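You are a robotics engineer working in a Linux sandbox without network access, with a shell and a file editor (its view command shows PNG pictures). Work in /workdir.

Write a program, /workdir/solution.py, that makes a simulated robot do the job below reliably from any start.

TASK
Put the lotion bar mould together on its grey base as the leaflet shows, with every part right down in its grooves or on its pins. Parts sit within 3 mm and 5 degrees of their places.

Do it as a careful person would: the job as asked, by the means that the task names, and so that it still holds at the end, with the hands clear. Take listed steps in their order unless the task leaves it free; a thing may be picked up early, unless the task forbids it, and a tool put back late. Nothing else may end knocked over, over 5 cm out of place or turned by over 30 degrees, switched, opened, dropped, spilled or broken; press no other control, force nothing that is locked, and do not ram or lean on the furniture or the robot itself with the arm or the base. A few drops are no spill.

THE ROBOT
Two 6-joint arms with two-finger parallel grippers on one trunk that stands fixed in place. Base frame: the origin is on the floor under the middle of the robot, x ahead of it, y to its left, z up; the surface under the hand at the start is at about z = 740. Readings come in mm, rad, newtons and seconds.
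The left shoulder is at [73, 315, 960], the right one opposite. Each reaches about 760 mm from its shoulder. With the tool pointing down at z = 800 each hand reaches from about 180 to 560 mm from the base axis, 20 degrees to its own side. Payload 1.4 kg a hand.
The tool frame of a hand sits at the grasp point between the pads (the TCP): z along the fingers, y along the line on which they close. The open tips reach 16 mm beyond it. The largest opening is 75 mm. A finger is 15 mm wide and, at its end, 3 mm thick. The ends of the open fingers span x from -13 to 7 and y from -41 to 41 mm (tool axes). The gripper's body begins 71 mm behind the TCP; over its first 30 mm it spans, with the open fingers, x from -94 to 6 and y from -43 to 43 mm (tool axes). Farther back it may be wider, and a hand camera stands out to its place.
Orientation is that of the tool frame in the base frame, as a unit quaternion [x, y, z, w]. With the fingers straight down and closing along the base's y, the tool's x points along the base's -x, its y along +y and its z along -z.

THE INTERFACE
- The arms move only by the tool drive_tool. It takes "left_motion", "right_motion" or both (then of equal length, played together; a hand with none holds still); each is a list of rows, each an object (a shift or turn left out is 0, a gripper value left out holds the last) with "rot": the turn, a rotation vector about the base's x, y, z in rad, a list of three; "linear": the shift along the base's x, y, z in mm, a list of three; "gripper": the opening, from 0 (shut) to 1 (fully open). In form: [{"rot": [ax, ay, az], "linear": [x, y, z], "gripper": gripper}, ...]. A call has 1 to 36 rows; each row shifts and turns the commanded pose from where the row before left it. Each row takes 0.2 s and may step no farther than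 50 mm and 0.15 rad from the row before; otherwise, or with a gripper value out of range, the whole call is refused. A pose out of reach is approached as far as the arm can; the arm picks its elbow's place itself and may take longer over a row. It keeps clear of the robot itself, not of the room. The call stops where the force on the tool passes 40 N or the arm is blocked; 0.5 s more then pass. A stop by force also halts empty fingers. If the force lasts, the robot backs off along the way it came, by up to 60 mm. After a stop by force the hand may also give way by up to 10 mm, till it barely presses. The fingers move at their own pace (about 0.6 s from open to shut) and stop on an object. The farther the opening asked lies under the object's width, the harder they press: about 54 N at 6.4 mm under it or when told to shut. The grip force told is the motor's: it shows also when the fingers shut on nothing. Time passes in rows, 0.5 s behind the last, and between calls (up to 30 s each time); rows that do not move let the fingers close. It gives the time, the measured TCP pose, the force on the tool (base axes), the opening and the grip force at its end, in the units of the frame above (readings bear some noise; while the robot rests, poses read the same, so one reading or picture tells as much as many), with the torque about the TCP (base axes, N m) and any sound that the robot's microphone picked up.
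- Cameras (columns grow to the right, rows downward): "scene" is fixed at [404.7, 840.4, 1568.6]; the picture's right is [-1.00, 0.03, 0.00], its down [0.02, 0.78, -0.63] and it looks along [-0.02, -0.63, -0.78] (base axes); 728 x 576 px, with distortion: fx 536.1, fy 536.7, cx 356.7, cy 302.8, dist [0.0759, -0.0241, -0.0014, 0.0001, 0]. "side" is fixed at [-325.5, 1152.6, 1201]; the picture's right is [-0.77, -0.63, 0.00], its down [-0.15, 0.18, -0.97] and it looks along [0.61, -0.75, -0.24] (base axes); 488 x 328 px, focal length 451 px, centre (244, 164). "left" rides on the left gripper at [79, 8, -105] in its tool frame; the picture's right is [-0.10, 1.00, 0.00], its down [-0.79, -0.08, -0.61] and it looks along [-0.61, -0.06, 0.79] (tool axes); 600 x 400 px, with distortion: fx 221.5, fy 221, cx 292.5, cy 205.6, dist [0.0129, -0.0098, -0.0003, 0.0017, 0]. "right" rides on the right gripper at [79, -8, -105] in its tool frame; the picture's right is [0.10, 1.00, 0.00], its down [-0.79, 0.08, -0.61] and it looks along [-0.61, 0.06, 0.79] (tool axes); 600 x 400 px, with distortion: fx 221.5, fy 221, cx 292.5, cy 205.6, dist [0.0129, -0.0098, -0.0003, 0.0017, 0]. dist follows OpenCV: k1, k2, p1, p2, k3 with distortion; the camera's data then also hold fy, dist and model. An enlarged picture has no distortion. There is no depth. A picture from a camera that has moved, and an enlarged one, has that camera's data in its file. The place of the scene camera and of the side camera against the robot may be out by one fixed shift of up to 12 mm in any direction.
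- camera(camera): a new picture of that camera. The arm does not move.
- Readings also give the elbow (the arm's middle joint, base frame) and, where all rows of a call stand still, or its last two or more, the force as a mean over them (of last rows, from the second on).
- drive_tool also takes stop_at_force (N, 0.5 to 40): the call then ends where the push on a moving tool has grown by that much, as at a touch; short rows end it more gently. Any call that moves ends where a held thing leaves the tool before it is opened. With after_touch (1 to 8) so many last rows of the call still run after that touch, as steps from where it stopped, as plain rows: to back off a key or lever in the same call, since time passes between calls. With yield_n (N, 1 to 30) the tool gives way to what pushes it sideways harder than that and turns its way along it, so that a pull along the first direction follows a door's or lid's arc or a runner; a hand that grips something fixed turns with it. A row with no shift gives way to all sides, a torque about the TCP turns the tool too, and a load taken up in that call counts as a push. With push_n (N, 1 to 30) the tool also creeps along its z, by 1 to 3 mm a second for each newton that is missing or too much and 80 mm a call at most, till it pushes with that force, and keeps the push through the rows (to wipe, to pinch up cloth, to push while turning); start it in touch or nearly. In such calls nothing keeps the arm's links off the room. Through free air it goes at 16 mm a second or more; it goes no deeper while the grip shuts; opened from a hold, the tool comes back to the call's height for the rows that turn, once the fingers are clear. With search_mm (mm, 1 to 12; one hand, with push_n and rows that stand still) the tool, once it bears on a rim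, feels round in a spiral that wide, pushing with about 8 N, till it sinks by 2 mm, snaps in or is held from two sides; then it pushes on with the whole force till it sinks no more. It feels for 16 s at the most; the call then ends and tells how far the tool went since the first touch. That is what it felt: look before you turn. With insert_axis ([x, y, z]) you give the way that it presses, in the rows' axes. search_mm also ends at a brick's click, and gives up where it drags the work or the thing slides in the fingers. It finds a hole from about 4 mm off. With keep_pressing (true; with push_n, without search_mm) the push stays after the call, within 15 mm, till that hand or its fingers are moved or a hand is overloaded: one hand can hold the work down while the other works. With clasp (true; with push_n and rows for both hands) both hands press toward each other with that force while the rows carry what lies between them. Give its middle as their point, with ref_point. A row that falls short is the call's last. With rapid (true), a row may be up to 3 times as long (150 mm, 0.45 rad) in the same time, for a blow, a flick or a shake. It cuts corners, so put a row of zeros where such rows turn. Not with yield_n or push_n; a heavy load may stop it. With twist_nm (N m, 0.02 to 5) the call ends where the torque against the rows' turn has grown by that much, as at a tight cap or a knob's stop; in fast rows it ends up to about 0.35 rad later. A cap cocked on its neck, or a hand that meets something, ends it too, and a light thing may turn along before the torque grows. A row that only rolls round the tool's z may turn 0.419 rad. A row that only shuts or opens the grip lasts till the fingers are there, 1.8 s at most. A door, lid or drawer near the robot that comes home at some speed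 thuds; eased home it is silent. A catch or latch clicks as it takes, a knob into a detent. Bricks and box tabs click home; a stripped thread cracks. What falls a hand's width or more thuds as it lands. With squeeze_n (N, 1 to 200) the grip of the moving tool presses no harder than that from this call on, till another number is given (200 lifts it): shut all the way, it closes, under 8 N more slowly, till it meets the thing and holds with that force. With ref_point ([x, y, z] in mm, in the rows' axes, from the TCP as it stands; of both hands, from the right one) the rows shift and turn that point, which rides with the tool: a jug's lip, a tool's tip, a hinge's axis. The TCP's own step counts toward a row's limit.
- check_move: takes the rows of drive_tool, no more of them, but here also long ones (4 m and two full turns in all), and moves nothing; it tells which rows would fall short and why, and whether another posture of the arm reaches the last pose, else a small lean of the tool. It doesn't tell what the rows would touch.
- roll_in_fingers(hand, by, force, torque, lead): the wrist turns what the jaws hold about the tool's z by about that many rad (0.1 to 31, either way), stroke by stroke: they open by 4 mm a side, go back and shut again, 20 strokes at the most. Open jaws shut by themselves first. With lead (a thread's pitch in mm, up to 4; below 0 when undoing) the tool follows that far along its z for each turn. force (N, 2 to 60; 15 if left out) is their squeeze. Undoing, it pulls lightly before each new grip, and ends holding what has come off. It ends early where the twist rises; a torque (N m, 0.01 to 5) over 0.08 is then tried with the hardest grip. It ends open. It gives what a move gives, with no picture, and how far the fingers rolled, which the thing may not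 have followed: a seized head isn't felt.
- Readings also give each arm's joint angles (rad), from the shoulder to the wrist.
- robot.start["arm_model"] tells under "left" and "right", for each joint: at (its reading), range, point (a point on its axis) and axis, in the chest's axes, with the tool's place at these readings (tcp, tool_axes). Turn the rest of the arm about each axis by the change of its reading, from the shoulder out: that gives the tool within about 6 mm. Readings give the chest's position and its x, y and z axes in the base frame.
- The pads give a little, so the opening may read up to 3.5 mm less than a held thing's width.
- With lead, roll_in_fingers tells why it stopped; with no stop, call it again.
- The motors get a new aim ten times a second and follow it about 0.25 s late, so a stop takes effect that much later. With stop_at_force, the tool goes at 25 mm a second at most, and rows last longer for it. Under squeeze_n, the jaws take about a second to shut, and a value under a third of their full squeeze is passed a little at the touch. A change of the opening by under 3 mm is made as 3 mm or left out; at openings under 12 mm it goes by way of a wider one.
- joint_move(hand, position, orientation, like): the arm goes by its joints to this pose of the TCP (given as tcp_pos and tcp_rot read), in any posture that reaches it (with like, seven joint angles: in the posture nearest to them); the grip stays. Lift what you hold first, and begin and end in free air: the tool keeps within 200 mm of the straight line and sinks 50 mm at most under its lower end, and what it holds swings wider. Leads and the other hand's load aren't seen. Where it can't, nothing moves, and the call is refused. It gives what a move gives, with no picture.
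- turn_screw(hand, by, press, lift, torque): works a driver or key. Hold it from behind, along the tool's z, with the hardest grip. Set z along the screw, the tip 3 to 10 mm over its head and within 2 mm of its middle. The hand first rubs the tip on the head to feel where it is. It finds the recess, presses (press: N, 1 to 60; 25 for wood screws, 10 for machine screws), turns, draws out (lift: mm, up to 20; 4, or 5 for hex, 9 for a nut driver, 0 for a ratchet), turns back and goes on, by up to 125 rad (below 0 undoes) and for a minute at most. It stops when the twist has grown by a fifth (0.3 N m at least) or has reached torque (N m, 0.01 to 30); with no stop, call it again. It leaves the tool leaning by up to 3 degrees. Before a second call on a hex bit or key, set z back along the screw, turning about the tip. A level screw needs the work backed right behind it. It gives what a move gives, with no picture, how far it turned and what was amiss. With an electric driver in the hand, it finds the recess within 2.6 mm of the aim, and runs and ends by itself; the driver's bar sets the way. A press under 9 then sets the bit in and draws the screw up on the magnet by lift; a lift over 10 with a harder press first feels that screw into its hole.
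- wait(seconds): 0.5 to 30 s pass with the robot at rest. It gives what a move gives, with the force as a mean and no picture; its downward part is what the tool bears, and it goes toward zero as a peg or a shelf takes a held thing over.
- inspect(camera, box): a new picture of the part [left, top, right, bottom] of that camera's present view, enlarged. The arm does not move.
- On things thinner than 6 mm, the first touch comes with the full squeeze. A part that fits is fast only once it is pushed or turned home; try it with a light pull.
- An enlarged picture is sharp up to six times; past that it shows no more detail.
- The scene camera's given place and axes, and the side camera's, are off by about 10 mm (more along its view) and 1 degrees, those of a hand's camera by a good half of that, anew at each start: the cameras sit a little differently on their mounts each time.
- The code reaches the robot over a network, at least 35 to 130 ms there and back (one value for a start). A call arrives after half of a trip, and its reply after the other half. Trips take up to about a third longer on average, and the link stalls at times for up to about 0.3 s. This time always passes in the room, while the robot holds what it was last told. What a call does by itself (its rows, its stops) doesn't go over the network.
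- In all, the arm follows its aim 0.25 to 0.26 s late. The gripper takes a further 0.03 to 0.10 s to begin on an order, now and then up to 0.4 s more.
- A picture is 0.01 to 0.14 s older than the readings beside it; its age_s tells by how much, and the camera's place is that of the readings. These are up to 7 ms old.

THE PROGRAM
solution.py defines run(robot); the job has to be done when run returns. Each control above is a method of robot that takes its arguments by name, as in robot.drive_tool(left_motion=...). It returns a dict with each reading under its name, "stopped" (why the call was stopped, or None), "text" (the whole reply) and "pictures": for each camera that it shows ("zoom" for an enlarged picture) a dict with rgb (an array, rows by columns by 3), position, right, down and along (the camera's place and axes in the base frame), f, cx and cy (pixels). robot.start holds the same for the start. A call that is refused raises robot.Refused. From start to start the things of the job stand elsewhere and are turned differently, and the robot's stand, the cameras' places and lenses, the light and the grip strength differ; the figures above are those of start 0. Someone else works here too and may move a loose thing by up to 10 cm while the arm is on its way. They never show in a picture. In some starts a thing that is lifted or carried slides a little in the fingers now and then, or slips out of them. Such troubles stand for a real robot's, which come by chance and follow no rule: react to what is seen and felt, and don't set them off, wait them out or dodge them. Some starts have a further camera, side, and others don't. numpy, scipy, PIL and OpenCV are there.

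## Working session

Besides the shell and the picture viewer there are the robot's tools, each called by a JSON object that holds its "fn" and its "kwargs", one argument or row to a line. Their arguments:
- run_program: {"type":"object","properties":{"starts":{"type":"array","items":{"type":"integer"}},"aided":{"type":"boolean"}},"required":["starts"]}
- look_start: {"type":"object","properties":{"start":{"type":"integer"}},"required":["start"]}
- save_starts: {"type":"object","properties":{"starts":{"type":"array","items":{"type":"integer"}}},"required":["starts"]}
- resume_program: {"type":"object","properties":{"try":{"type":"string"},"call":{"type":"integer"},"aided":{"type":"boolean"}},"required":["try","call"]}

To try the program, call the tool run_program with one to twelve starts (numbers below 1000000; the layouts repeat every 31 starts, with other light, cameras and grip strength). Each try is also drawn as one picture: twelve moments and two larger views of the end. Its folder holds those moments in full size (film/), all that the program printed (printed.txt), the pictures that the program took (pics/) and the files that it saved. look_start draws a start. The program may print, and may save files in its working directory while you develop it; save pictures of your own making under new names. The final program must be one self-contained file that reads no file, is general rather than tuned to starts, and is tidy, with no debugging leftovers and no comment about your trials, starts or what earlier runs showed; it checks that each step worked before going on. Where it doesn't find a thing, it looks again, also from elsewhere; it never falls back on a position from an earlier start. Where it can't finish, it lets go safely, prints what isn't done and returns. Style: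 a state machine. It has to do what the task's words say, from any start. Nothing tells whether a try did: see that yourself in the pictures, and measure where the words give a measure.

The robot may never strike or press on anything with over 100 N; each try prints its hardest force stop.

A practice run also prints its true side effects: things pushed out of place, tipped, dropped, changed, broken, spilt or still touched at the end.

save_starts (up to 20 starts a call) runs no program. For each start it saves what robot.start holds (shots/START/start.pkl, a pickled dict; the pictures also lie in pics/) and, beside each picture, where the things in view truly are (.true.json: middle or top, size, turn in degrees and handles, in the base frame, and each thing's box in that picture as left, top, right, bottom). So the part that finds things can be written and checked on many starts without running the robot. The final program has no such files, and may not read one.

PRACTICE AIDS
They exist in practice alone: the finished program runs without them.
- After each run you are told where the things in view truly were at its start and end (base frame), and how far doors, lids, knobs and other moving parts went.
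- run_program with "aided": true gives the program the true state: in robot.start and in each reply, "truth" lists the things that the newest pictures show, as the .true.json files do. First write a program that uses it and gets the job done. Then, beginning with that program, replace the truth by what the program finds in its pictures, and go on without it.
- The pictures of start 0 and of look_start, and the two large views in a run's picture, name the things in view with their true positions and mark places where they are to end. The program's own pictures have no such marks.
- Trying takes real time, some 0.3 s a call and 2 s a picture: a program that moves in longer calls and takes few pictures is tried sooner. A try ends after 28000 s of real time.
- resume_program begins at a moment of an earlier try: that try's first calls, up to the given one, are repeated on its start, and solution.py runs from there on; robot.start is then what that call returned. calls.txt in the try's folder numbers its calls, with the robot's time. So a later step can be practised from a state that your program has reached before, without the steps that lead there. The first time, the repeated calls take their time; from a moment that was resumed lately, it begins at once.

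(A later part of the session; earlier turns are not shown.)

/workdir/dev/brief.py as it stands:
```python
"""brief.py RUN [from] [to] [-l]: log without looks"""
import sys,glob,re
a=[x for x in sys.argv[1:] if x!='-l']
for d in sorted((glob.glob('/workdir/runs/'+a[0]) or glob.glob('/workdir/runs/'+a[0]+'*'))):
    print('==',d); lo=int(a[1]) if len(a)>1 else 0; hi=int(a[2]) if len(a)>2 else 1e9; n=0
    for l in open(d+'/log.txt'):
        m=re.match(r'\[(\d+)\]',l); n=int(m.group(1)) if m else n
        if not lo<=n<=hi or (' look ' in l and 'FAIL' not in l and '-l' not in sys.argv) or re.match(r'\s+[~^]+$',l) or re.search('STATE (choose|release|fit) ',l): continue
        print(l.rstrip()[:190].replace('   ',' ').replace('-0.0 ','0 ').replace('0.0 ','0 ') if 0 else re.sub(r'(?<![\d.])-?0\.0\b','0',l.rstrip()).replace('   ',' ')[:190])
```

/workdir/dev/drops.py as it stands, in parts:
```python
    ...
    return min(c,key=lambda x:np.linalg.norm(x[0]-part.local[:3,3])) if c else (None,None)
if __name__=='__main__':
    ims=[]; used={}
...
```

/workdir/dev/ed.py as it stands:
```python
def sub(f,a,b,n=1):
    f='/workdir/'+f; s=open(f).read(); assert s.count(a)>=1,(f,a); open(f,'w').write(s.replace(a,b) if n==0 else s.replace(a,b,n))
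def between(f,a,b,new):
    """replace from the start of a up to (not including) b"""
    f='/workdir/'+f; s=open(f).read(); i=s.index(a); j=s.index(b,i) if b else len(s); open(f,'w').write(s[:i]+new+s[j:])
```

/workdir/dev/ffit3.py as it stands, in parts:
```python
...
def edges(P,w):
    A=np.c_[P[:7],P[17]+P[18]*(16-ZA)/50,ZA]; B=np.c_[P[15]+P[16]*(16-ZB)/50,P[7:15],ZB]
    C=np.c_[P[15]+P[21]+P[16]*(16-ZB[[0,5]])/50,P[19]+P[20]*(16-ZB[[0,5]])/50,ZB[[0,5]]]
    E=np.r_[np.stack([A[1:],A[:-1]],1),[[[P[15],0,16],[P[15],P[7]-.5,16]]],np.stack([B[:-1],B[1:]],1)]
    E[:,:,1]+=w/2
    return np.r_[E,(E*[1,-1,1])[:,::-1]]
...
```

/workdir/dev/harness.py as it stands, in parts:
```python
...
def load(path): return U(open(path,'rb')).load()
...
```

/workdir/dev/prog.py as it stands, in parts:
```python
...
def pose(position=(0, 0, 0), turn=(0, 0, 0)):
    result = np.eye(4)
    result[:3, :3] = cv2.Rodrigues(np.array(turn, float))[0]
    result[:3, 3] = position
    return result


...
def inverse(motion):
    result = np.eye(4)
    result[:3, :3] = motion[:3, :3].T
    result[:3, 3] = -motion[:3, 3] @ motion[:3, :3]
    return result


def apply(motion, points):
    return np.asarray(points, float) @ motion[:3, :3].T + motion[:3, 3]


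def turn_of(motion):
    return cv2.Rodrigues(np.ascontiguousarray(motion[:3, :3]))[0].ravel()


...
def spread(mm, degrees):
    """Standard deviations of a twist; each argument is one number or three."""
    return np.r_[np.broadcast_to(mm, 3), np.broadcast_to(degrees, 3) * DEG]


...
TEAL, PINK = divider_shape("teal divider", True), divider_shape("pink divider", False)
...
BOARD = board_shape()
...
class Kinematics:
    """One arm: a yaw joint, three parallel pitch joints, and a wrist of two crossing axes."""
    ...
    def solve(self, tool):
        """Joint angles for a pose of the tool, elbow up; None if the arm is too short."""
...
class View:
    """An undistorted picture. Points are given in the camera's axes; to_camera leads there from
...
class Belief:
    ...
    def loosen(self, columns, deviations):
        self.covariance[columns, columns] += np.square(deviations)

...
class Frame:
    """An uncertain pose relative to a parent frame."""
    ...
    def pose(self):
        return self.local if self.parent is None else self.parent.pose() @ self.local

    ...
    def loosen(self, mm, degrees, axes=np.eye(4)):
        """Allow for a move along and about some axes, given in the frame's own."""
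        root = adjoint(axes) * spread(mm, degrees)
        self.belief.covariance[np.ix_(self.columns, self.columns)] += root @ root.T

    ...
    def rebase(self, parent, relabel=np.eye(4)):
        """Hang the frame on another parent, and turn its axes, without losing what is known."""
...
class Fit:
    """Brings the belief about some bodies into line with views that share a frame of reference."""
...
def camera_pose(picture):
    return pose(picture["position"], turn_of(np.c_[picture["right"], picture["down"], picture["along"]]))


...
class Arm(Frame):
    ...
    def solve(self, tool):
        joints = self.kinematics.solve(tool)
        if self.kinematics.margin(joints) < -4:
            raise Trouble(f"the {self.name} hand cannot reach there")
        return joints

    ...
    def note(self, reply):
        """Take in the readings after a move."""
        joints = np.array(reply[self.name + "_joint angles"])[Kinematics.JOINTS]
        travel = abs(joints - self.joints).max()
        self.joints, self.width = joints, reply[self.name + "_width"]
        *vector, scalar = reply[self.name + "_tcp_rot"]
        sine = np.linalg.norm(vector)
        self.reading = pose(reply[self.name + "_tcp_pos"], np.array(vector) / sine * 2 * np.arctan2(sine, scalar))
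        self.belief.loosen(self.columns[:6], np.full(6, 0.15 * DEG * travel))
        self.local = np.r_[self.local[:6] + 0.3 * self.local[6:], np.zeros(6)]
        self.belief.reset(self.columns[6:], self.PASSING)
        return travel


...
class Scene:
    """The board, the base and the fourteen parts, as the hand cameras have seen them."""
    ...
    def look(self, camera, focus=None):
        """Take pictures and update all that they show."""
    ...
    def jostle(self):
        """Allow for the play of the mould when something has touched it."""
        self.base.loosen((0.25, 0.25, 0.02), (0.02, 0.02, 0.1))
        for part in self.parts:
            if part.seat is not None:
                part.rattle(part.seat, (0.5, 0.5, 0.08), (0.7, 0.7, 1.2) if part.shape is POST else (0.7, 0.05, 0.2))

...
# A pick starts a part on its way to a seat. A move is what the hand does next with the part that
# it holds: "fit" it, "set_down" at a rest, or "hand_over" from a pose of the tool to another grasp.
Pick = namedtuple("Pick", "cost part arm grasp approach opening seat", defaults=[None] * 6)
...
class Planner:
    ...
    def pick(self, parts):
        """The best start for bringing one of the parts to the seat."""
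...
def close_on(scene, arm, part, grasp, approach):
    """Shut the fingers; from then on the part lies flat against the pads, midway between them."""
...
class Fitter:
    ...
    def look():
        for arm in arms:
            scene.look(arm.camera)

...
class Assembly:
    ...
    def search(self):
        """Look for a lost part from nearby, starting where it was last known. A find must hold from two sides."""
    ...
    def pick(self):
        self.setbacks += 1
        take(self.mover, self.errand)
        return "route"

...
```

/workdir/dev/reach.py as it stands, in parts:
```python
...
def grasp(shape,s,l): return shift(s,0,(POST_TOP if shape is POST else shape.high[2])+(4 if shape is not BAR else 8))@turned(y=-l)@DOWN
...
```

View /workdir/pics/m0.png

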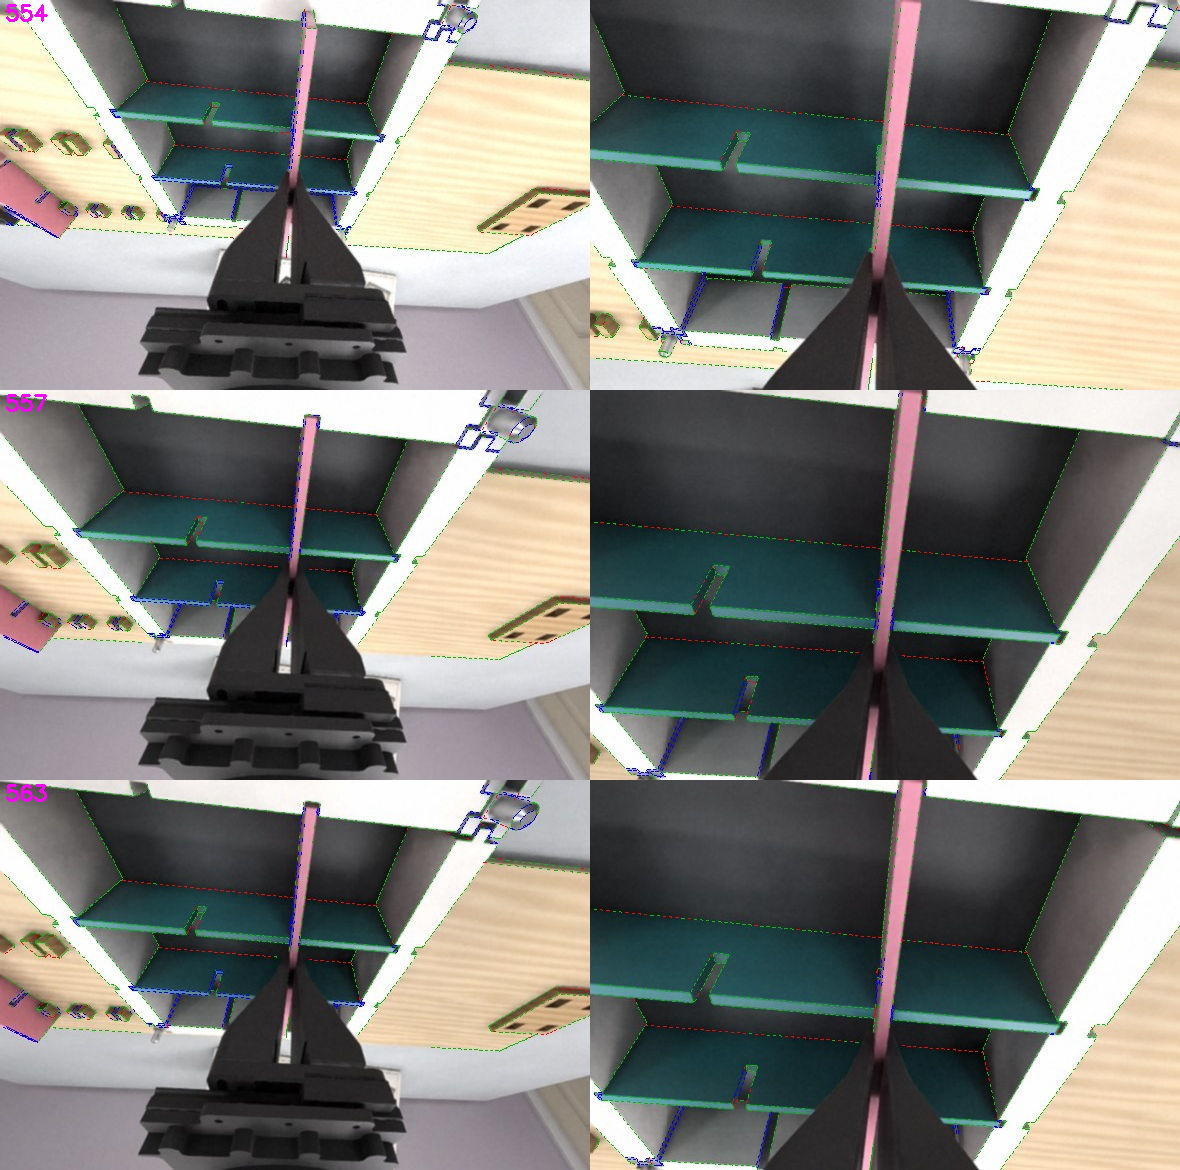

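```bash
cd /workdir; grep -n "held\|def follow\|def watch" /tmp/src_bak1/f_scene.py /tmp/src_bak1/h_skills.py /tmp/src_bak1/e_arm.py | head -50; sed -n '/def look/,/def jostle/p' /tmp/src_bak1/f_scene.py; sed -n '/^def take/,/^def leave/p' /tmp/src_bak1/h_skills.py; python3 - <<'E'
import json
for t in json.load(open('/workdir/shots/0/pics/000_scene.true.json'))['things']: print(t['name'],t.get('size'))
E
for r in 021_start9 021_start2 021_start14; do n=$(grep "STATE pick.*pink" runs/$r/log.txt | head -1 | sed 's/\[\([0-9]*\)\].*/\1/'); python3 dev/brief.py $r $n $((n+38)) | cut -c1-170; done
```

```text
/tmp/src_bak1/h_skills.py:95:    arm.held = part
/tmp/src_bak1/h_skills.py:105:    scene, part = mover.scene, arm.held
/tmp/src_bak1/h_skills.py:110:    arm.held = None
/tmp/src_bak1/h_skills.py:123:    """Brings the held part to a goal in the base's frame, looking after every move."""
/tmp/src_bak1/h_skills.py:129:        self.part = arm.held
/tmp/src_bak1/h_skills.py:143:        held, place, match = scene.belief.save(), part.local, part.match
/tmp/src_bak1/h_skills.py:146:            scene.belief.restore(held)
/tmp/src_bak1/e_arm.py:75:        self.held = None
/tmp/src_bak1/e_arm.py:137:        if self.held:
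/tmp/src_bak1/e_arm.py:138:            points = np.r_[points, apply(self.held.local, self.held.shape.corners)]
    def look(self, camera, focus=None):
        """Take pictures and update all that they show."""
        self.photograph(camera, focus)
        for body in [self.base] + self.parts:
            body.loosen((0.05, 0.05, 0.01), (0.01, 0.01, 0.03))
        before = self.belief.save()
        for doubt in (0, 0.5, 1.0):
            camera.unsettle(doubt)
            if self.fit():
                return
            self.belief.restore(before)
        camera.unsettle(1.5)
        if not self.locate_base(80, 8):
            self.belief.restore(before)
            raise Trouble("the pictures do not match the kit")

    def jostle(self):
def take(mover, transfer):
    """Grasp the part and draw it straight up."""
    scene, arm, part = mover.scene, transfer.arm, transfer.part
    shape = part.shape
    part.rebase(part.parent, transfer.relabel)

    def above(height):
        return lambda: shift(z=height) @ part.pose() @ transfer.grasp

    def focus():
        return corners_of(part)

    mover.travel({arm: above(0)()}, transfer.opening)
    for height, tolerance in ((None, None), (shape.high[2] - GRIP_HEIGHT[shape] + 9, 2.6), (0, 2.0)):
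        if height is None:
            part.loosen(0.7, 0.7)
            scene.look(arm.camera, focus())
        else:
            mover.servo(arm, above(height), tolerance, focus)
        if part.refuted():
            part.lost = True
            raise Trouble(f"a {shape.name} is not where it was")
    arm.grip(0)
    if abs(arm.width + 1 - thickness(shape)) > 2.8:
        raise Trouble(f"the fingers did not close on the {shape.name}")
    part.rebase(arm)
    part.loosen((0.5, 1.5, 0.5), (2, 1, 2))
    arm.held = part
    twist = turn_of(inverse(part.local) @ inverse(transfer.grasp))
    scene.belief.observe(part.against(arm)[[1, 3, 5]], (tip_of(inverse(part.local))[1], twist[0], twist[2]),
                         (0.3 + 0.01 * GRIP_HEIGHT[shape], 0.6 * DEG, 0.6 * DEG))
    scene.look(arm.camera, focus())
    arm.glide(shift(z=16) @ arm.pose(), pace=4, free=False)


def leave(mover, arm):
corner post [16.0, 16.0, 67.0]
corner post [16.0, 16.0, 67.0]
corner post [16.0, 16.0, 67.0]
corner post [16.0, 16.0, 67.0]
mould wall [165.0, 16.0, 42.0]
mould wall [165.0, 16.0, 42.0]
mould wall [165.0, 16.0, 42.0]
mould wall [165.0, 16.0, 42.0]
teal divider [164.0, 4.0, 42.0]
teal divider [164.0, 4.0, 42.0]
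pink divider [164.0, 4.0, 42.0]
pink divider [164.0, 4.0, 42.0]
lock bar [196.0, 18.0, 10.0]
lock bar [196.0, 18.0, 10.0]
== /workdir/runs/021_start9
[513] STATE pick t=520 real=771 right pink divider at (0 -291.2 0 | 0 0.1 0) goal (0 27.0 20.0 | 0 0 0) final True cost 1 grasp (-6.2 0 42.8 | 0 -18.0 0) open 18
[532] move to (1.0 -0.2 53.1 | 0 -5.0 -0.2) got (1.0 -1.1 51.0 | -0.7 -5.0 -0.3) hand (-5.8 -0.2 43.7 | 0.1 -18.8 -0.2) m0.86/158 Fz -0.3
[535] move to (1.0 -0.2 53.1 | 0 -5.0 -0.2) got (0.5 0.4 52.6 | -0.1 -5.0 -0.3) hand (-5.8 -0.2 43.7 | 0.2 -18.8 -0.1) m0.91/166 Fz -1.1
[538] move to (1.0 -0.2 43.6 | 0 -5.0 -0.2) got (0.3 0.1 46.3 | -0.1 -5.0 -0.2) hand (-5.8 -0.2 43.6 | 0.2 -18.8 -0.1) m0.90/168 Fz 1.7
[541] move to (-1.3 -0.2 40.2 | 0 -3.5 -0.2) got (-0.6 -1.2 41.2 | -0.1 -3.8 -0.4) hand (-5.8 -0.1 43.5 | 0.3 -18.8 -0.1) m0.91/150 Fz 1.7
[544] move to (-1.3 -0.2 35.5 | 0 -0.3 -0.2) got (-1.1 -0.1 35.8 | 0 -0.9 -0.2) hand (-5.8 -0.1 43.5 | 0.3 -18.8 -0.1) m0.89/163 Fz -0.3
[547] move to (0 0 -3.0 | 0 0 0) got (-0.6 -0.5 1.0 | 0.2 -0.1 -0.3) hand (-5.7 -0.1 43.3 | 0.2 -18.8 -0.1) m0.97/111 Fz 1.6
== /workdir/runs/021_start2
[522] STATE pick t=488 real=735 right pink divider at (0.1 -291.1 0 | 0.1 0.1 0) goal (0 27.0 20.0 | 0 0 0) final True cost 1 grasp (-6.2 0 42.8 | 0 -18.0 0) open 18
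[544] move to (1.1 -0.1 53.1 | 0 -5.0 -0.3) got (-1.0 -1.0 50.3 | -0.3 -4.3 -0.3) hand (-6.6 0 41.5 | 0.4 -17.8 0) m0.86/151 Fz -0.8
[547] move to (1.1 -0.1 53.1 | 0 -5.0 -0.3) got (0.1 -0.2 50.6 | -0.2 -4.8 -0.3) hand (-6.6 0 41.5 | 0.4 -17.8 0) m0.82/142 Fz -4.3
[550] move to (1.1 -0.1 53.1 | 0 -5.0 -0.3) got (0 -0.4 52.6 | 0 -5.0 -0.3) hand (-6.6 0 41.4 | 0.4 -17.9 0) m0.83/145 Fz -1.2
[553] move to (1.1 -0.2 43.6 | 0 -5.0 -0.3) got (0.4 -0.2 45.2 | 0.1 -5.1 -0.3) hand (-6.6 0 41.4 | 0.4 -17.9 0) m0.84/140 Fz 1.4
[556] move to (-1.3 -0.2 40.2 | 0 -3.5 -0.3) got (-0.6 -1.1 40.6 | -0.1 -3.9 -0.4) hand (-6.5 0 41.4 | 0.4 -17.9 0) m0.85/144 Fz -0.5
[559] move to (-1.0 -0.2 35.5 | 0 -0.3 -0.3) got (-0.6 -0.1 35.2 | -0.2 -0.7 -0.3) hand (-6.5 0 41.3 | 0.4 -17.8 0) m0.87/145 Fz -0.4
== /workdir/runs/021_start14
[513] STATE pick t=491 real=767 left pink divider at (-0.2 -195.3 0.1 | -0.1 0.1 0) goal (0 27.0 20.0 | 0 0 0) final True cost 7 grasp (-9.2 0 41.9 | 0 -29.0 0) open 18
[539] move to (1.1 -0.1 53.1 | 0 -5.0 0.2) got (0.3 0.6 53.6 | -0.4 -5.0 0.4) hand (-10.4 -0.1 43.2 | -0.2 -29.6 -0.2) m0.87/128 Fz 0.5
[542] move to (1.1 -0.1 43.6 | 0 -5.0 0.2) got (-0.2 0.3 43.0 | 0 -5.0 0) hand (-10.2 -0.1 42.8 | -0.2 -29.5 -0.2) m0.87/126 Fz 1.3
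[545] move to (-1.3 0 40.2 | 0 -3.5 0.1) got (-1.1 0.5 39.4 | 0.3 -4.1 0) hand (-10.0 -0.1 42.5 | -0.2 -29.5 -0.2) m0.90/118 Fz 0.5
[548] move to (-1.7 0.1 35.5 | 0 -0.3 0.1) got (-1.3 0.9 34.2 | 0.1 -0.9 0.2) hand (-9.8 -0.1 42.3 | -0.2 -29.4 -0.2) m0.89/121 Fz -0.5
[551] move to (0 0 -3.0 | 0 0 0) got (-0.3 0.2 1.7 | 0 -0.7 0.1) hand (-9.4 -0.2 41.5 | -0.2 -29.2 -0.2) m0.96/55 Fz 5.4
```

```bash
cd /workdir/runs/024_start1; ls pics | wc -l; ls pics | sed -n '1,12p;600,610p'; sed -n '526,542p' calls.txt | cut -c1-250; du -sh . pics look ck; df -h /workdir | tail -1; cat pics/$(ls pics | grep json | sed -n 300p)
```

```text
1966
000_left.json
000_left.png
000_right.json
000_right.png
000_scene.json
000_scene.png
000_side.json
000_side.png
001_zoom.json
001_zoom.png
002_zoom.json
002_zoom.png
1334_zoom.png
1335_zoom.json
1335_zoom.png
1337_zoom.json
1337_zoom.png
1338_zoom.json
1338_zoom.png
133_zoom.json
133_zoom.png
1340_zoom.json
1340_zoom.png
526 514.8 s inspect
527 519.8 s drive_tool
528 519.9 s inspect
529 520.0 s inspect
530 523.2 s drive_tool
531 523.3 s inspect
532 523.5 s inspect
533 525.6 s drive_tool
534 525.8 s inspect
535 525.9 s inspect
536 527.0 s drive_tool
537 527.1 s inspect
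538 527.3 s inspect
539 529.4 s drive_tool
540 533.8 s drive_tool
541 533.9 s inspect
542 534.0 s inspect
459M	.
/dev/vda        252G  9.6G   72G  12% /
{"position": [289.6, 25.1, 944.9], "right": [0.1149, 0.9919, 0.0552], "down": [0.616, -0.1149, 0.7794], "along": [0.7794, -0.0556, -0.6241], "f": 208.3, "cx": 294.0, "cy": 203.6, "age_s": 0.103}
```

```bash
cd /workdir; cat > dev/replay.py <<'E'
"""offline replay of the estimator over recorded pick..release sequences"""
from dbg import *
import prog, harness, glob, sys, re, json, os
from prog import *
def pic(run,n):
    p=json.load(open(f'{run}/pics/{n:03d}_zoom.json')); p['rgb']=np.array(Image.open(f'{run}/pics/{n:03d}_zoom.png').convert('RGB')); return p
def episodes(run,kinds):
    L=open(run+'/log.txt').read().split('\n'); out=[]; cur=None
    for l in L:
        m=re.match(r'\[(\d+)\] +(\w+) ?(\w*)',l)
        if not m: continue
        n=int(m.group(1))
        if m.group(2)=='STATE':
            st=m.group(3)
            if st=='pick': cur=dict(run=run,n=n,looks=[],name=l.split(' at ')[0].split(None,6)[-1],fit=None,line=l)
            elif cur and st=='fit': cur['fit']=n
            elif cur and st in('release','recover'):
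                cur['end']=st
                if cur['fit'] and any(k in cur['name'] for k in kinds): out.append(cur)
                cur=None
            elif st in('set_down','hand_over'): cur=None
        elif cur and m.group(2)=='look': cur['looks'].append((n,float(re.search(r' w(-?[\d.]+)\s*$',l).group(1))))
    return out
def feed(arm,p,w):
    reading=camera_pose(p)@inverse(arm.camera.mount); j=np.zeros(7); j[Kinematics.JOINTS]=arm.kinematics.solve(reading); r=turn_of(reading); a=np.linalg.norm(r)
    arm.note({arm.name+'_joint angles':j,arm.name+'_width':w,arm.name+'_tcp_pos':reading[:3,3],arm.name+'_tcp_rot':[*(r/a*np.sin(a/2)),np.cos(a/2)]})
def replay(e,most=99,each=None):
    run=e['run']; A=harness.load(f"{run}/ck/{e['n']:04d}_pick.pkl"); S=A.scene; P=A.errand; arm,part=P.arm,P.part; cam=arm.camera
    if PREP: PREP(A)
    cam.region_around=lambda p:0; part.loosen(.7,.7); k=0
    for n,w in e['looks']:
        ps=[pic(run,n-1),pic(run,n)]; it=iter(ps)
        def picture(region=None):
            p=next(it); arm.reading=camera_pose(p)@inverse(cam.mount); return View(p)
        cam.picture=picture
        if not arm.held and w<P.grasp.width+2:
            arm.grip=lambda o:feed(arm,ps[0],w); close_on(S,arm,part,P.grasp,P.approach)
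        else: feed(arm,ps[0],w)
        if n>e['fit']:
            if not k:
                M=harness.load(f"{run}/ck/{e['fit']:04d}_fit.pkl").move; part.rebase(arm,M.relabel)
            k+=1
            if k>2: S.jostle()
        S.look(cam,0)
        place=inverse(S.base.pose()@M.goal)@part.pose() if k else None
        if each: each(n,S,part,place)
        if k>=most: break
    return place,part
PREP=None
if __name__=='__main__':
    exec(sys.argv[3] if len(sys.argv)>3 else '')
    Z=[]
    for run in sorted(glob.glob('/workdir/runs/'+sys.argv[1])):
        es=episodes(run,sys.argv[2].split(',')); seen=0; out=[]
        for e in es:
            if abs(float(e['line'].split(' at (')[1].split()[1]))<110: continue
            if e['end']!='release' and 'start1' not in run[-6:]: continue
            place,part=replay(e,99 if e['end']=='release' else 6); z=[apply(place,(s*part.shape.high[0],0,0))[2] for s in(-1,1)]; Z.append(z)
            out.append('%s%d(%.1f %.1f x%.1f)'%(e['name'][0],e['n'],*z,place[0,3]))
        print(run.split('_')[-1],*out,flush=True)
    Z=np.array(Z); print('mean',Z.mean(0),'rms',np.sqrt((Z**2).mean(0)),'max',abs(Z).max())
E
cd dev; time python3 replay.py '024_start*' pink,teal
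```

```text
/workdir/dev/prog.py:378: RuntimeWarning: invalid value encountered in cast
  corners = np.clip(np.round(self.project(piece)), -3e4, 3e4).astype(np.int32)
Traceback (most recent call last):
  File "/workdir/dev/replay.py", line 58, in <module>
    place,part=replay(e,99 if e['end']=='release' else 6); z=[apply(place,(s*part.shape.high[0],0,0))[2] for s in(-1,1)]; Z.append(z)
               ~~~~~~^^^^^^^^^^^^^^^^^^^^^^^^^^^^^^^^^^^^
  File "/workdir/dev/replay.py", line 44, in replay
    S.look(cam,0)
    ~~~~~~^^^^^^^
  File "/workdir/dev/prog.py", line 1155, in look
    raise Trouble("the pictures do not match the kit")
prog.Trouble: the pictures do not match the kit

real	0m0.624s
user	0m0.412s
sys	0m0.064s
```

```bash
cd /workdir/dev; python3 - <<'E'
from replay import *
e=episodes('/workdir/runs/024_start0',['teal'])[0]; print(e)
A=harness.load(f"{e['run']}/ck/{e['n']:04d}_pick.pkl"); arm=A.errand.arm
for n,w in e['looks'][:3]:
    p=pic(e['run'],n); r=camera_pose(p)@inverse(arm.camera.mount); print(n,r[:3,3],p['f'],arm.kinematics.solve(r))
E
```

```text
{'run': '/workdir/runs/024_start0', 'n': 487, 'looks': [(491, 18.0), (494, 18.0), (497, 18.0), (500, 3.1), (504, 2.9), (507, 2.9), (510, 2.9), (513, 2.9), (516, 2.9), (519, 2.9), (522, 2.9), (525, 2.9), (528, 2.9), (531, 2.9), (534, 2.9), (537, 2.9), (540, 2.9), (543, 2.9), (546, 2.9), (549, 2.9), (552, 2.9), (555, 2.9), (558, 2.9), (561, 2.9), (564, 2.9), (567, 2.9), (570, 2.9), (573, 2.9)], 'name': 'teal divider', 'fit': 501, 'line': '[487] STATE pick t=608 real=1052 right teal divider at (-0.0 -147.4 0.2 | -0.0 0.0 -0.0) seat (27.0 0.0 20.0 | 0.0 0.0 90.0) cost 4 approach (-20.2 0.0 39.9 | 0.0 -29.0 0.0) open 18 depth 17', 'end': 'release'}
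491 [537.52 484.82 787.52] 581.6 None
494 [538.22 485.47 787.12] 578.9 None
497 [336.76  -8.09 884.36] 208.3 [0.89 0.37 1.78 0.7  1.98 1.06]
```

```bash
cd /workdir/runs/024_start0; grep inspect calls.txt | awk '{print $1}' | tr '\n' ' ' | cut -c1-200; echo; ls pics | grep zoom.json | sort -n | sed 's/_.*//' | tr '\n' ' ' | cut -c1-200; echo;  grep -c inspect calls.txt;  ls pics | grep -c zoom.json; ls pics | grep json | grep -v zoom | sort -n| head; grep inspect calls.txt | awk '{print $1}' | tail -3;  ls pics | grep zoom.json | sort -n | tail -3
```

```text
1 2 4 5 6 7 8 9 10 11 12 14 15 18 19 21 22 24 25 27 28 30 31 33 34 36 37 39 40 42 43 45 46 48 49 51 52 54 55 57 58 60 61 63 64 66 67 69 70 72 73 75 76 78 79 82 83 85 86 88 89 91 92 95 96 98 99 101 102

001 002 004 005 006 008 009 010 011 012 013 016 017 021 022 025 026 029 030 033 034 037 038 041 042 045 046 048 049 051 052 055 056 058 059 061 062 065 066 068 069 071 072 075 076 078 079 081 082 085 

897
897
000_left.json
000_right.json
000_scene.json
000_side.json
1372
1374
1375
1426_zoom.json
1428_zoom.json
1429_zoom.json
```

```bash
cd /workdir/dev; python3 - <<'E'
from ed import *
between('dev/replay.py','def pic(run,n):','def episodes','''@functools.cache
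def index(run):
    calls=[int(l.split()[0]) for l in open(run+'/calls.txt') if 'inspect' in l]
    return dict(zip(calls,sorted((f[:-5] for f in glob.glob(run+'/pics/*_zoom.json')),key=lambda f:int(f.split('/')[-1].split('_')[0]))))
def pic(run,n):
    f=index(run)[n]; p=json.load(open(f+'.json')); p['rgb']=np.array(Image.open(f+'.png').convert('RGB')); return p
''')
E
time python3 replay.py '024_start*' pink,teal
```

```text
start0 t487(1.2 2.5 x0.9) t582(0.5 1.4 x-0.3) p628(0.5 1.1 x0.6) p684(0.5 1.0 x0.0)
start1 t433(0.7 1.1 x-0.5) t474(0.8 1.4 x-0.7) p526(4.6 4.3 x-1.1)
start13 t537(0.6 1.4 x-0.4) t583(0.8 0.4 x0.3) p626(1.1 0.9 x-0.7) p666(1.4 0.7 x-1.2)
start19 t455(0.6 1.2 x-0.5) t499(0.5 1.9 x0.1) p545(0.7 1.2 x0.2) p585(0.8 1.2 x-0.1)
start20 t390(-0.0 0.1 x1.0) t433(0.2 1.1 x0.7) p477(5.4 2.6 x-4.9) p524(0.5 1.6 x0.6)
start24 t376(0.4 1.2 x-0.8) t419(0.4 1.7 x0.5) p463(2.3 1.8 x-1.6)
start3 t481(0.3 1.3 x0.2) t528(0.2 1.0 x-0.3) p1205(1.3 3.6 x0.0) p1260(1.5 2.5 x-0.2)
start6 t415(0.4 0.6 x1.0) t456(0.6 1.6 x0.0) p499(1.2 1.3 x-1.2) p542(1.6 1.7 x0.3)
start7 t413(0.3 1.1 x-0.0) t456(0.2 1.1 x0.8) p503(1.3 2.9 x-0.0)
start8 t461(0.3 1.7 x-0.3) t505(0.5 0.8 x-0.9) p557(0.5 1.3 x-0.1) p621(0.7 1.5 x0.6)
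mean [0.96 1.51] rms [1.44 1.72] max 5.443193781713305
real	2m17.400s
user	2m13.472s
sys	0m0.694s
```

```bash
cd /workdir/dev; cat > var.py <<'E'
import prog
from prog import *
def size_noise(thin,other=0.1):
    def f(shape,sight):
        distance=np.linalg.norm(sight)/100; s=np.where(shape.high-shape.low<5,thin,other)
        noise=np.diag(np.r_[spread(0.06*distance,0.05),s]**2)*(16 if shape is BOARD else 1)
        noise[:3,:3]+=np.outer(sight,sight)*(0.001*distance)**2
        return noise
    Fit._model_noise=staticmethod(f)
def half(h):
    for s in (TEAL,PINK):
        k=h/s.high[1]; s.edges[...,1]*=k; s.boxes[...,1]*=k; s.low[1]*=k; s.high[1]*=k; s.corners[:,1]*=k
def no_process():
    f=Frame.loosen
    def g(s,mm,deg,*a):
        if mm!=(0.06,0.03,0.06) if isinstance(mm,tuple) else True: f(s,mm,deg,*a)
    Frame.loosen=g
def no_follow(): Scene.follow=lambda s,p:None
E
(python3 replay.py '024_start*' pink,teal 'import var; var.size_noise(0.6)' > /tmp/a.txt &  python3 replay.py '024_start*' pink,teal 'import var; var.half(1.95)' > /tmp/b.txt; wait); (python3 replay.py '024_start*' pink,teal 'import var; var.no_follow()' > /tmp/c.txt &  python3 replay.py '024_start*' pink,teal 'import var; var.no_process()' > /tmp/d.txt; wait); cat /tmp/[abcd].txt
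```

```text
start0 t487(0.9 1.6 x1.2) t582(0.5 1.3 x-0.3) p628(0.4 0.9 x0.7) p684(0.3 0.7 x0.1)
start1 t433(0.7 1.1 x-0.5) t474(0.8 1.4 x-0.7) p526(4.2 3.9 x-1.1)
start13 t537(0.5 1.4 x-0.4) t583(0.8 0.4 x0.3) p626(0.9 0.7 x-0.7) p666(0.6 -0.2 x-1.0)
start19 t455(0.5 1.1 x-0.5) t499(0.4 1.9 x0.1) p545(0.4 1.0 x0.3) p585(0.5 0.9 x-0.1)
start20 t390(-0.1 0.1 x1.0) t433(0.1 0.9 x0.7) p477(0.1 -0.6 x0.9) p524(-0.4 -0.7 x1.1)
start24 t376(0.3 1.0 x-0.8) t419(0.4 1.6 x0.6) p463(0.3 -0.0 x0.5)
start3 t481(0.2 1.4 x0.3) t528(0.1 0.9 x0.2) p1205(0.4 1.1 x0.6) p1260(1.4 2.3 x-0.2)
start6 t415(0.4 0.5 x1.0) t456(0.6 1.5 x0.1) p499(1.1 1.2 x-1.2) p542(1.3 1.3 x0.4)
start7 t413(0.3 1.1 x-0.0) t456(0.1 0.9 x0.8) p503(0.7 1.8 x0.3)
start8 t461(0.2 1.6 x-0.2) t505(0.5 0.8 x-0.9) p557(0.3 1.0 x0.0) p621(0.6 1.4 x0.6)
mean [0.58 1.06] rms [0.9  1.32] max 4.16244501978772
start0 t487(0.7 1.1 x1.3) t582(0.3 1.2 x-0.2) p628(0.3 0.5 x0.7) p684(0.2 0.1 x0.1)
start1 t433(0.6 1.1 x-0.4) t474(0.6 1.5 x-0.6) p526(1.4 0.5 x-0.7)
start13 t537(0.4 1.1 x-0.3) t583(0.5 0.0 x0.4) p626(0.6 0.4 x-0.6) p666(-0.0 -1.1 x-0.8)
start19 t455(0.4 0.9 x-0.5) t499(0.2 1.5 x0.2) p545(0.3 0.7 x0.4) p585(0.3 0.6 x0.0)
start20 t390(-0.1 0.1 x1.1) t433(0.1 1.0 x0.8) p477(-0.0 -0.9 x0.9) p524(-0.2 -0.0 x1.0)
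start24 t376(0.1 0.6 x-0.7) t419(0.2 1.2 x0.7) p463(0.6 0.6 x0.3)
start3 t481(0.2 1.4 x0.3) t528(0.1 0.9 x0.2) p1205(0.3 1.0 x0.6) p1260(0.4 0.2 x0.2)
start6 t415(0.2 0.2 x1.1) t456(0.4 1.1 x0.1) p499(0.8 1.0 x-1.0) p542(0.9 1.1 x0.5)
start7 t413(0.3 1.0 x-0.0) t456(0.0 0.6 x0.9) p503(0.5 1.2 x0.5)
start8 t461(0.2 1.7 x-0.2) t505(0.3 0.2 x-0.9) p557(-0.1 0.6 x0.3) p621(0.2 1.0 x0.7)
mean [0.33 0.7 ] rms [0.45 0.92] max 1.7364172998136203
start0 t487(1.2 2.5 x0.9) t582(1.2 5.9 x0.3) p628(0.5 1.1 x0.6) p684(0.5 1.0 x0.0)
start1 t433(0.7 1.1 x-0.5) t474(0.8 1.4 x-0.7) p526(0.9 4.1 x0.5)
start13 t537(0.6 1.4 x-0.4) t583(0.8 0.4 x0.3) p626(1.1 0.9 x-0.7) p666(2.0 -1.7 x-2.1)
start19 t455(0.6 1.2 x-0.5) t499(0.5 1.9 x0.1) p545(0.7 1.2 x0.2) p585(0.8 1.2 x-0.1)
start20 t390(-0.0 0.1 x1.0) t433(0.2 1.1 x0.7) p477(1.4 -0.2 x-0.6) p524(1.0 0.6 x-0.3)
start24 t376(0.4 1.2 x-0.8) t419(0.4 1.7 x0.5) p463(-1.0 2.3 x1.4)
start3 t481(0.3 1.3 x0.2) t528(0.2 1.0 x-0.3) p1205(0.2 1.0 x0.8) p1260(3.3 1.8 x-0.8)
start6 t415(0.4 0.6 x1.0) t456(0.6 1.6 x0.0) p499(1.2 1.3 x-1.2) p542(12.1 9.9 x0.3)
start7 t413(0.3 1.1 x-0.0) t456(0.2 1.1 x0.8) p503(1.3 1.0 x-0.5)
start8 t461(0.3 1.7 x-0.3) t505(0.5 0.8 x-0.9) p557(0.5 1.3 x-0.1) p621(0.7 1.5 x0.6)
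mean [1.01 1.56] rms [2.21 2.38] max 12.131199099513982
start0 t487(1.2 2.2 x0.9) t582(0.5 1.3 x-0.3) p628(0.5 1.2 x0.6) p684(0.5 1.0 x0.1)
start1 t433(0.8 1.0 x-0.5) t474(0.8 1.4 x-0.7) p526(4.7 4.1 x-1.2)
start13 t537(0.6 1.4 x-0.4) t583(0.9 0.4 x0.3) p626(1.1 0.9 x-0.7) p666(1.3 0.7 x-1.1)
start19 t455(0.6 1.2 x-0.6) t499(0.5 2.0 x0.1) p545(0.7 1.3 x0.2) p585(0.7 1.2 x-0.1)
start20 t390(0.0 0.2 x1.0) t433(0.2 1.1 x0.7) p477(5.5 2.5 x-4.9) p524(0.6 1.7 x0.6)
start24 t376(0.4 1.1 x-0.8) t419(0.4 1.6 x0.6) p463(2.3 1.9 x-1.7)
start3 t481(0.2 1.4 x0.2) t528(0.1 1.0 x0.2) p1205(0.4 1.3 x0.6) p1260(1.9 3.2 x-0.3)
start6 t415(0.4 0.5 x1.0) t456(0.6 1.5 x0.0) p499(1.2 1.3 x-1.2) p542(1.6 1.7 x0.3)
start7 t413(2.7 0.7 x-2.2) t456(0.3 1.2 x0.7) p503(2.9 3.1 x-1.9)
start8 t461(0.3 1.7 x-0.3) t505(0.5 0.8 x-0.9) p557(0.4 1.3 x-0.0) p621(0.6 1.5 x0.6)
mean [1.05 1.45] rms [1.57 1.64] max 5.472060148321805
```

```bash
cd /workdir/dev; (python3 replay.py '024_start*' pink,teal 'import var; var.half(2.02); var.size_noise(0.2)' > /tmp/a.txt &  python3 replay.py '024_start*' pink,teal 'import var; var.half(1.97); var.size_noise(0.2)' > /tmp/b.txt; wait); cat /tmp/[ab].txt; cd ..; grep -h -B1 "STATE release" runs/024_start*/log.txt | grep "move to" | awk '{print $15}' | tr '\n' ' '; grep -h seated runs/024_*/log.txt
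```

```text
start0 t487(0.7 1.1 x1.3) t582(0.4 1.2 x-0.2) p628(0.2 0.4 x0.7) p684(0.4 0.8 x0.1)
start1 t433(0.5 1.1 x-0.4) t474(5.5 0.4 x-3.6) p526(2.4 1.7 x-0.9)
start13 t537(-0.7 -4.4 x-1.0) t583(-1.0 0.7 x0.1) p626(0.7 0.5 x-0.6) p666(0.2 -0.7 x-0.8)
start19 t455(0.4 0.8 x-0.5) t499(0.3 1.4 x0.1) p545(0.4 1.0 x0.4) p585(0.3 0.9 x0.1)
start20 t390(-0.1 0.1 x1.1) t433(0.1 1.1 x0.7) p477(-0.3 -1.5 x1.1) p524(-0.1 0.3 x1.0)
start24 t376(0.1 0.5 x-0.8) t419(0.2 1.3 x0.7) p463(0.2 0.4 x0.7)
start3 t481(0.2 1.3 x0.3) t528(0.1 0.9 x0.2) p1205(0.2 1.0 x0.7) p1260(3.7 7.2 x-1.1)
start6 t415(0.3 0.4 x1.1) t456(0.5 1.4 x0.1) p499(0.7 1.1 x-0.9) p542(1.2 1.5 x0.5)
start7 t413(0.4 1.0 x-0.1) t456(-0.1 0.2 x0.9) p503(0.3 0.9 x0.6)
start8 t461(0.3 1.8 x-0.3) t505(-0.4 2.1 x-0.4) p557(-0.1 0.8 x0.4) p621(0.3 1.1 x0.8)
mean [0.51 0.86] rms [1.24 1.73] max 7.1881711431342135
start0 t487(0.8 1.3 x1.3) t582(0.4 1.2 x-0.2) p628(0.2 0.5 x0.7) p684(0.4 0.4 x0.0)
start1 t433(0.6 1.1 x-0.4) t474(0.6 1.5 x-0.6) p526(2.9 2.3 x-0.9)
start13 t537(0.5 1.1 x-0.4) t583(0.7 0.2 x0.3) p626(0.8 0.5 x-0.7) p666(0.4 -0.5 x-0.9)
start19 t455(0.5 1.1 x-0.5) t499(0.4 1.7 x0.1) p545(0.4 1.0 x0.3) p585(0.4 0.8 x0.0)
start20 t390(-0.1 0.2 x1.1) t433(0.2 1.2 x0.7) p477(-0.1 -1.0 x1.0) p524(-0.2 0.0 x1.0)
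start24 t376(0.2 0.7 x-0.8) t419(0.3 1.5 x0.6) p463(0.5 0.5 x0.4)
start3 t481(0.2 1.4 x0.3) t528(0.1 0.9 x0.2) p1205(0.3 1.0 x0.7) p1260(3.5 6.8 x-1.0)
start6 t415(0.3 0.4 x1.1) t456(0.5 1.4 x0.1) p499(0.9 1.1 x-1.0) p542(1.4 1.7 x0.4)
start7 t413(0.4 1.0 x-0.1) t456(0.0 0.5 x0.8) p503(0.4 0.9 x0.5)
start8 t461(0.3 1.9 x-0.3) t505(-0.3 2.0 x-0.4) p557(-0.0 0.9 x0.3) p621(0.4 1.2 x0.7)
mean [0.52 1.09] rms [0.89 1.59] max 6.7950554732488815
| | | | | | | | | | | | | | | | | | | | | | | | | | | | | | | | | | | | | | | | | | | | | | | | | | | | | | | | | | | | | | | | | | | | | | | | | | | | | | | | | | | | | | | | | | | | | | | | | | | | | | | | | | | | | | | | | | | | | | | | | | | | | | | | | | | | | | | | | | | | | | | | | | | | | | | | | [1375] seated c0.0 c0.0 c0.0 c0.0 w-0.0 w-0.0 w-0.1 w-0.0 t0.1 p0.0 t0.1 p0.0 l-0.1
[1480] seated c-0.0 c0.0 c-0.0 c-0.0 w0.0 w-0.0 w-0.0 w-0.0 t0.0 t-0.0
[868] seated c-0.0 c0.0 c0.0 c0.0 w0.1 w-0.0 w-0.0 w0.1 t0.0 p0.2 t0.0 p0.3 l-0.1 l0.0
[763] seated c0.0 c0.0 c0.1 c0.0 w0.1 w-0.1 w0.1 w-0.0 t0.0 p0.2 t0.0 p0.2 l-0.1 l0.1
[718] seated c0.0 c0.0 c-0.0 c0.0 w-0.0 w0.1 w0.0 w0.0 t0.1 p0.1 t0.0 p0.4 l-0.1 l0.0
[1492] seated c0.0 c-0.0 c-0.0 c0.0 w-0.0 w0.0 w0.0 w-0.0 t0.1 t0.0
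[1444] seated c0.0 c0.0 c-0.0 c0.0 w0.1 w0.0 w0.0 w0.1 t0.0 p0.3 t0.0 p0.2 l0.0 l0.1
[707] seated c0.1 c-0.0 c0.0 c0.0 w0.2 w0.0 w-0.0 w0.1 t0.0 p0.2 t0.1 p0.2 l-0.0 l0.1
[1571] seated c-0.0 c-0.1 c-0.0 c-0.0 w0.0 w-0.0 w-0.0 w0.0 t0.0 t0.0
[804] seated c0.1 c0.1 c0.0 c-0.0 w-0.1 w0.1 w-0.1 w0.1 t0.1 p0.2 t0.1 p0.2 l-0.2 l0.1
```

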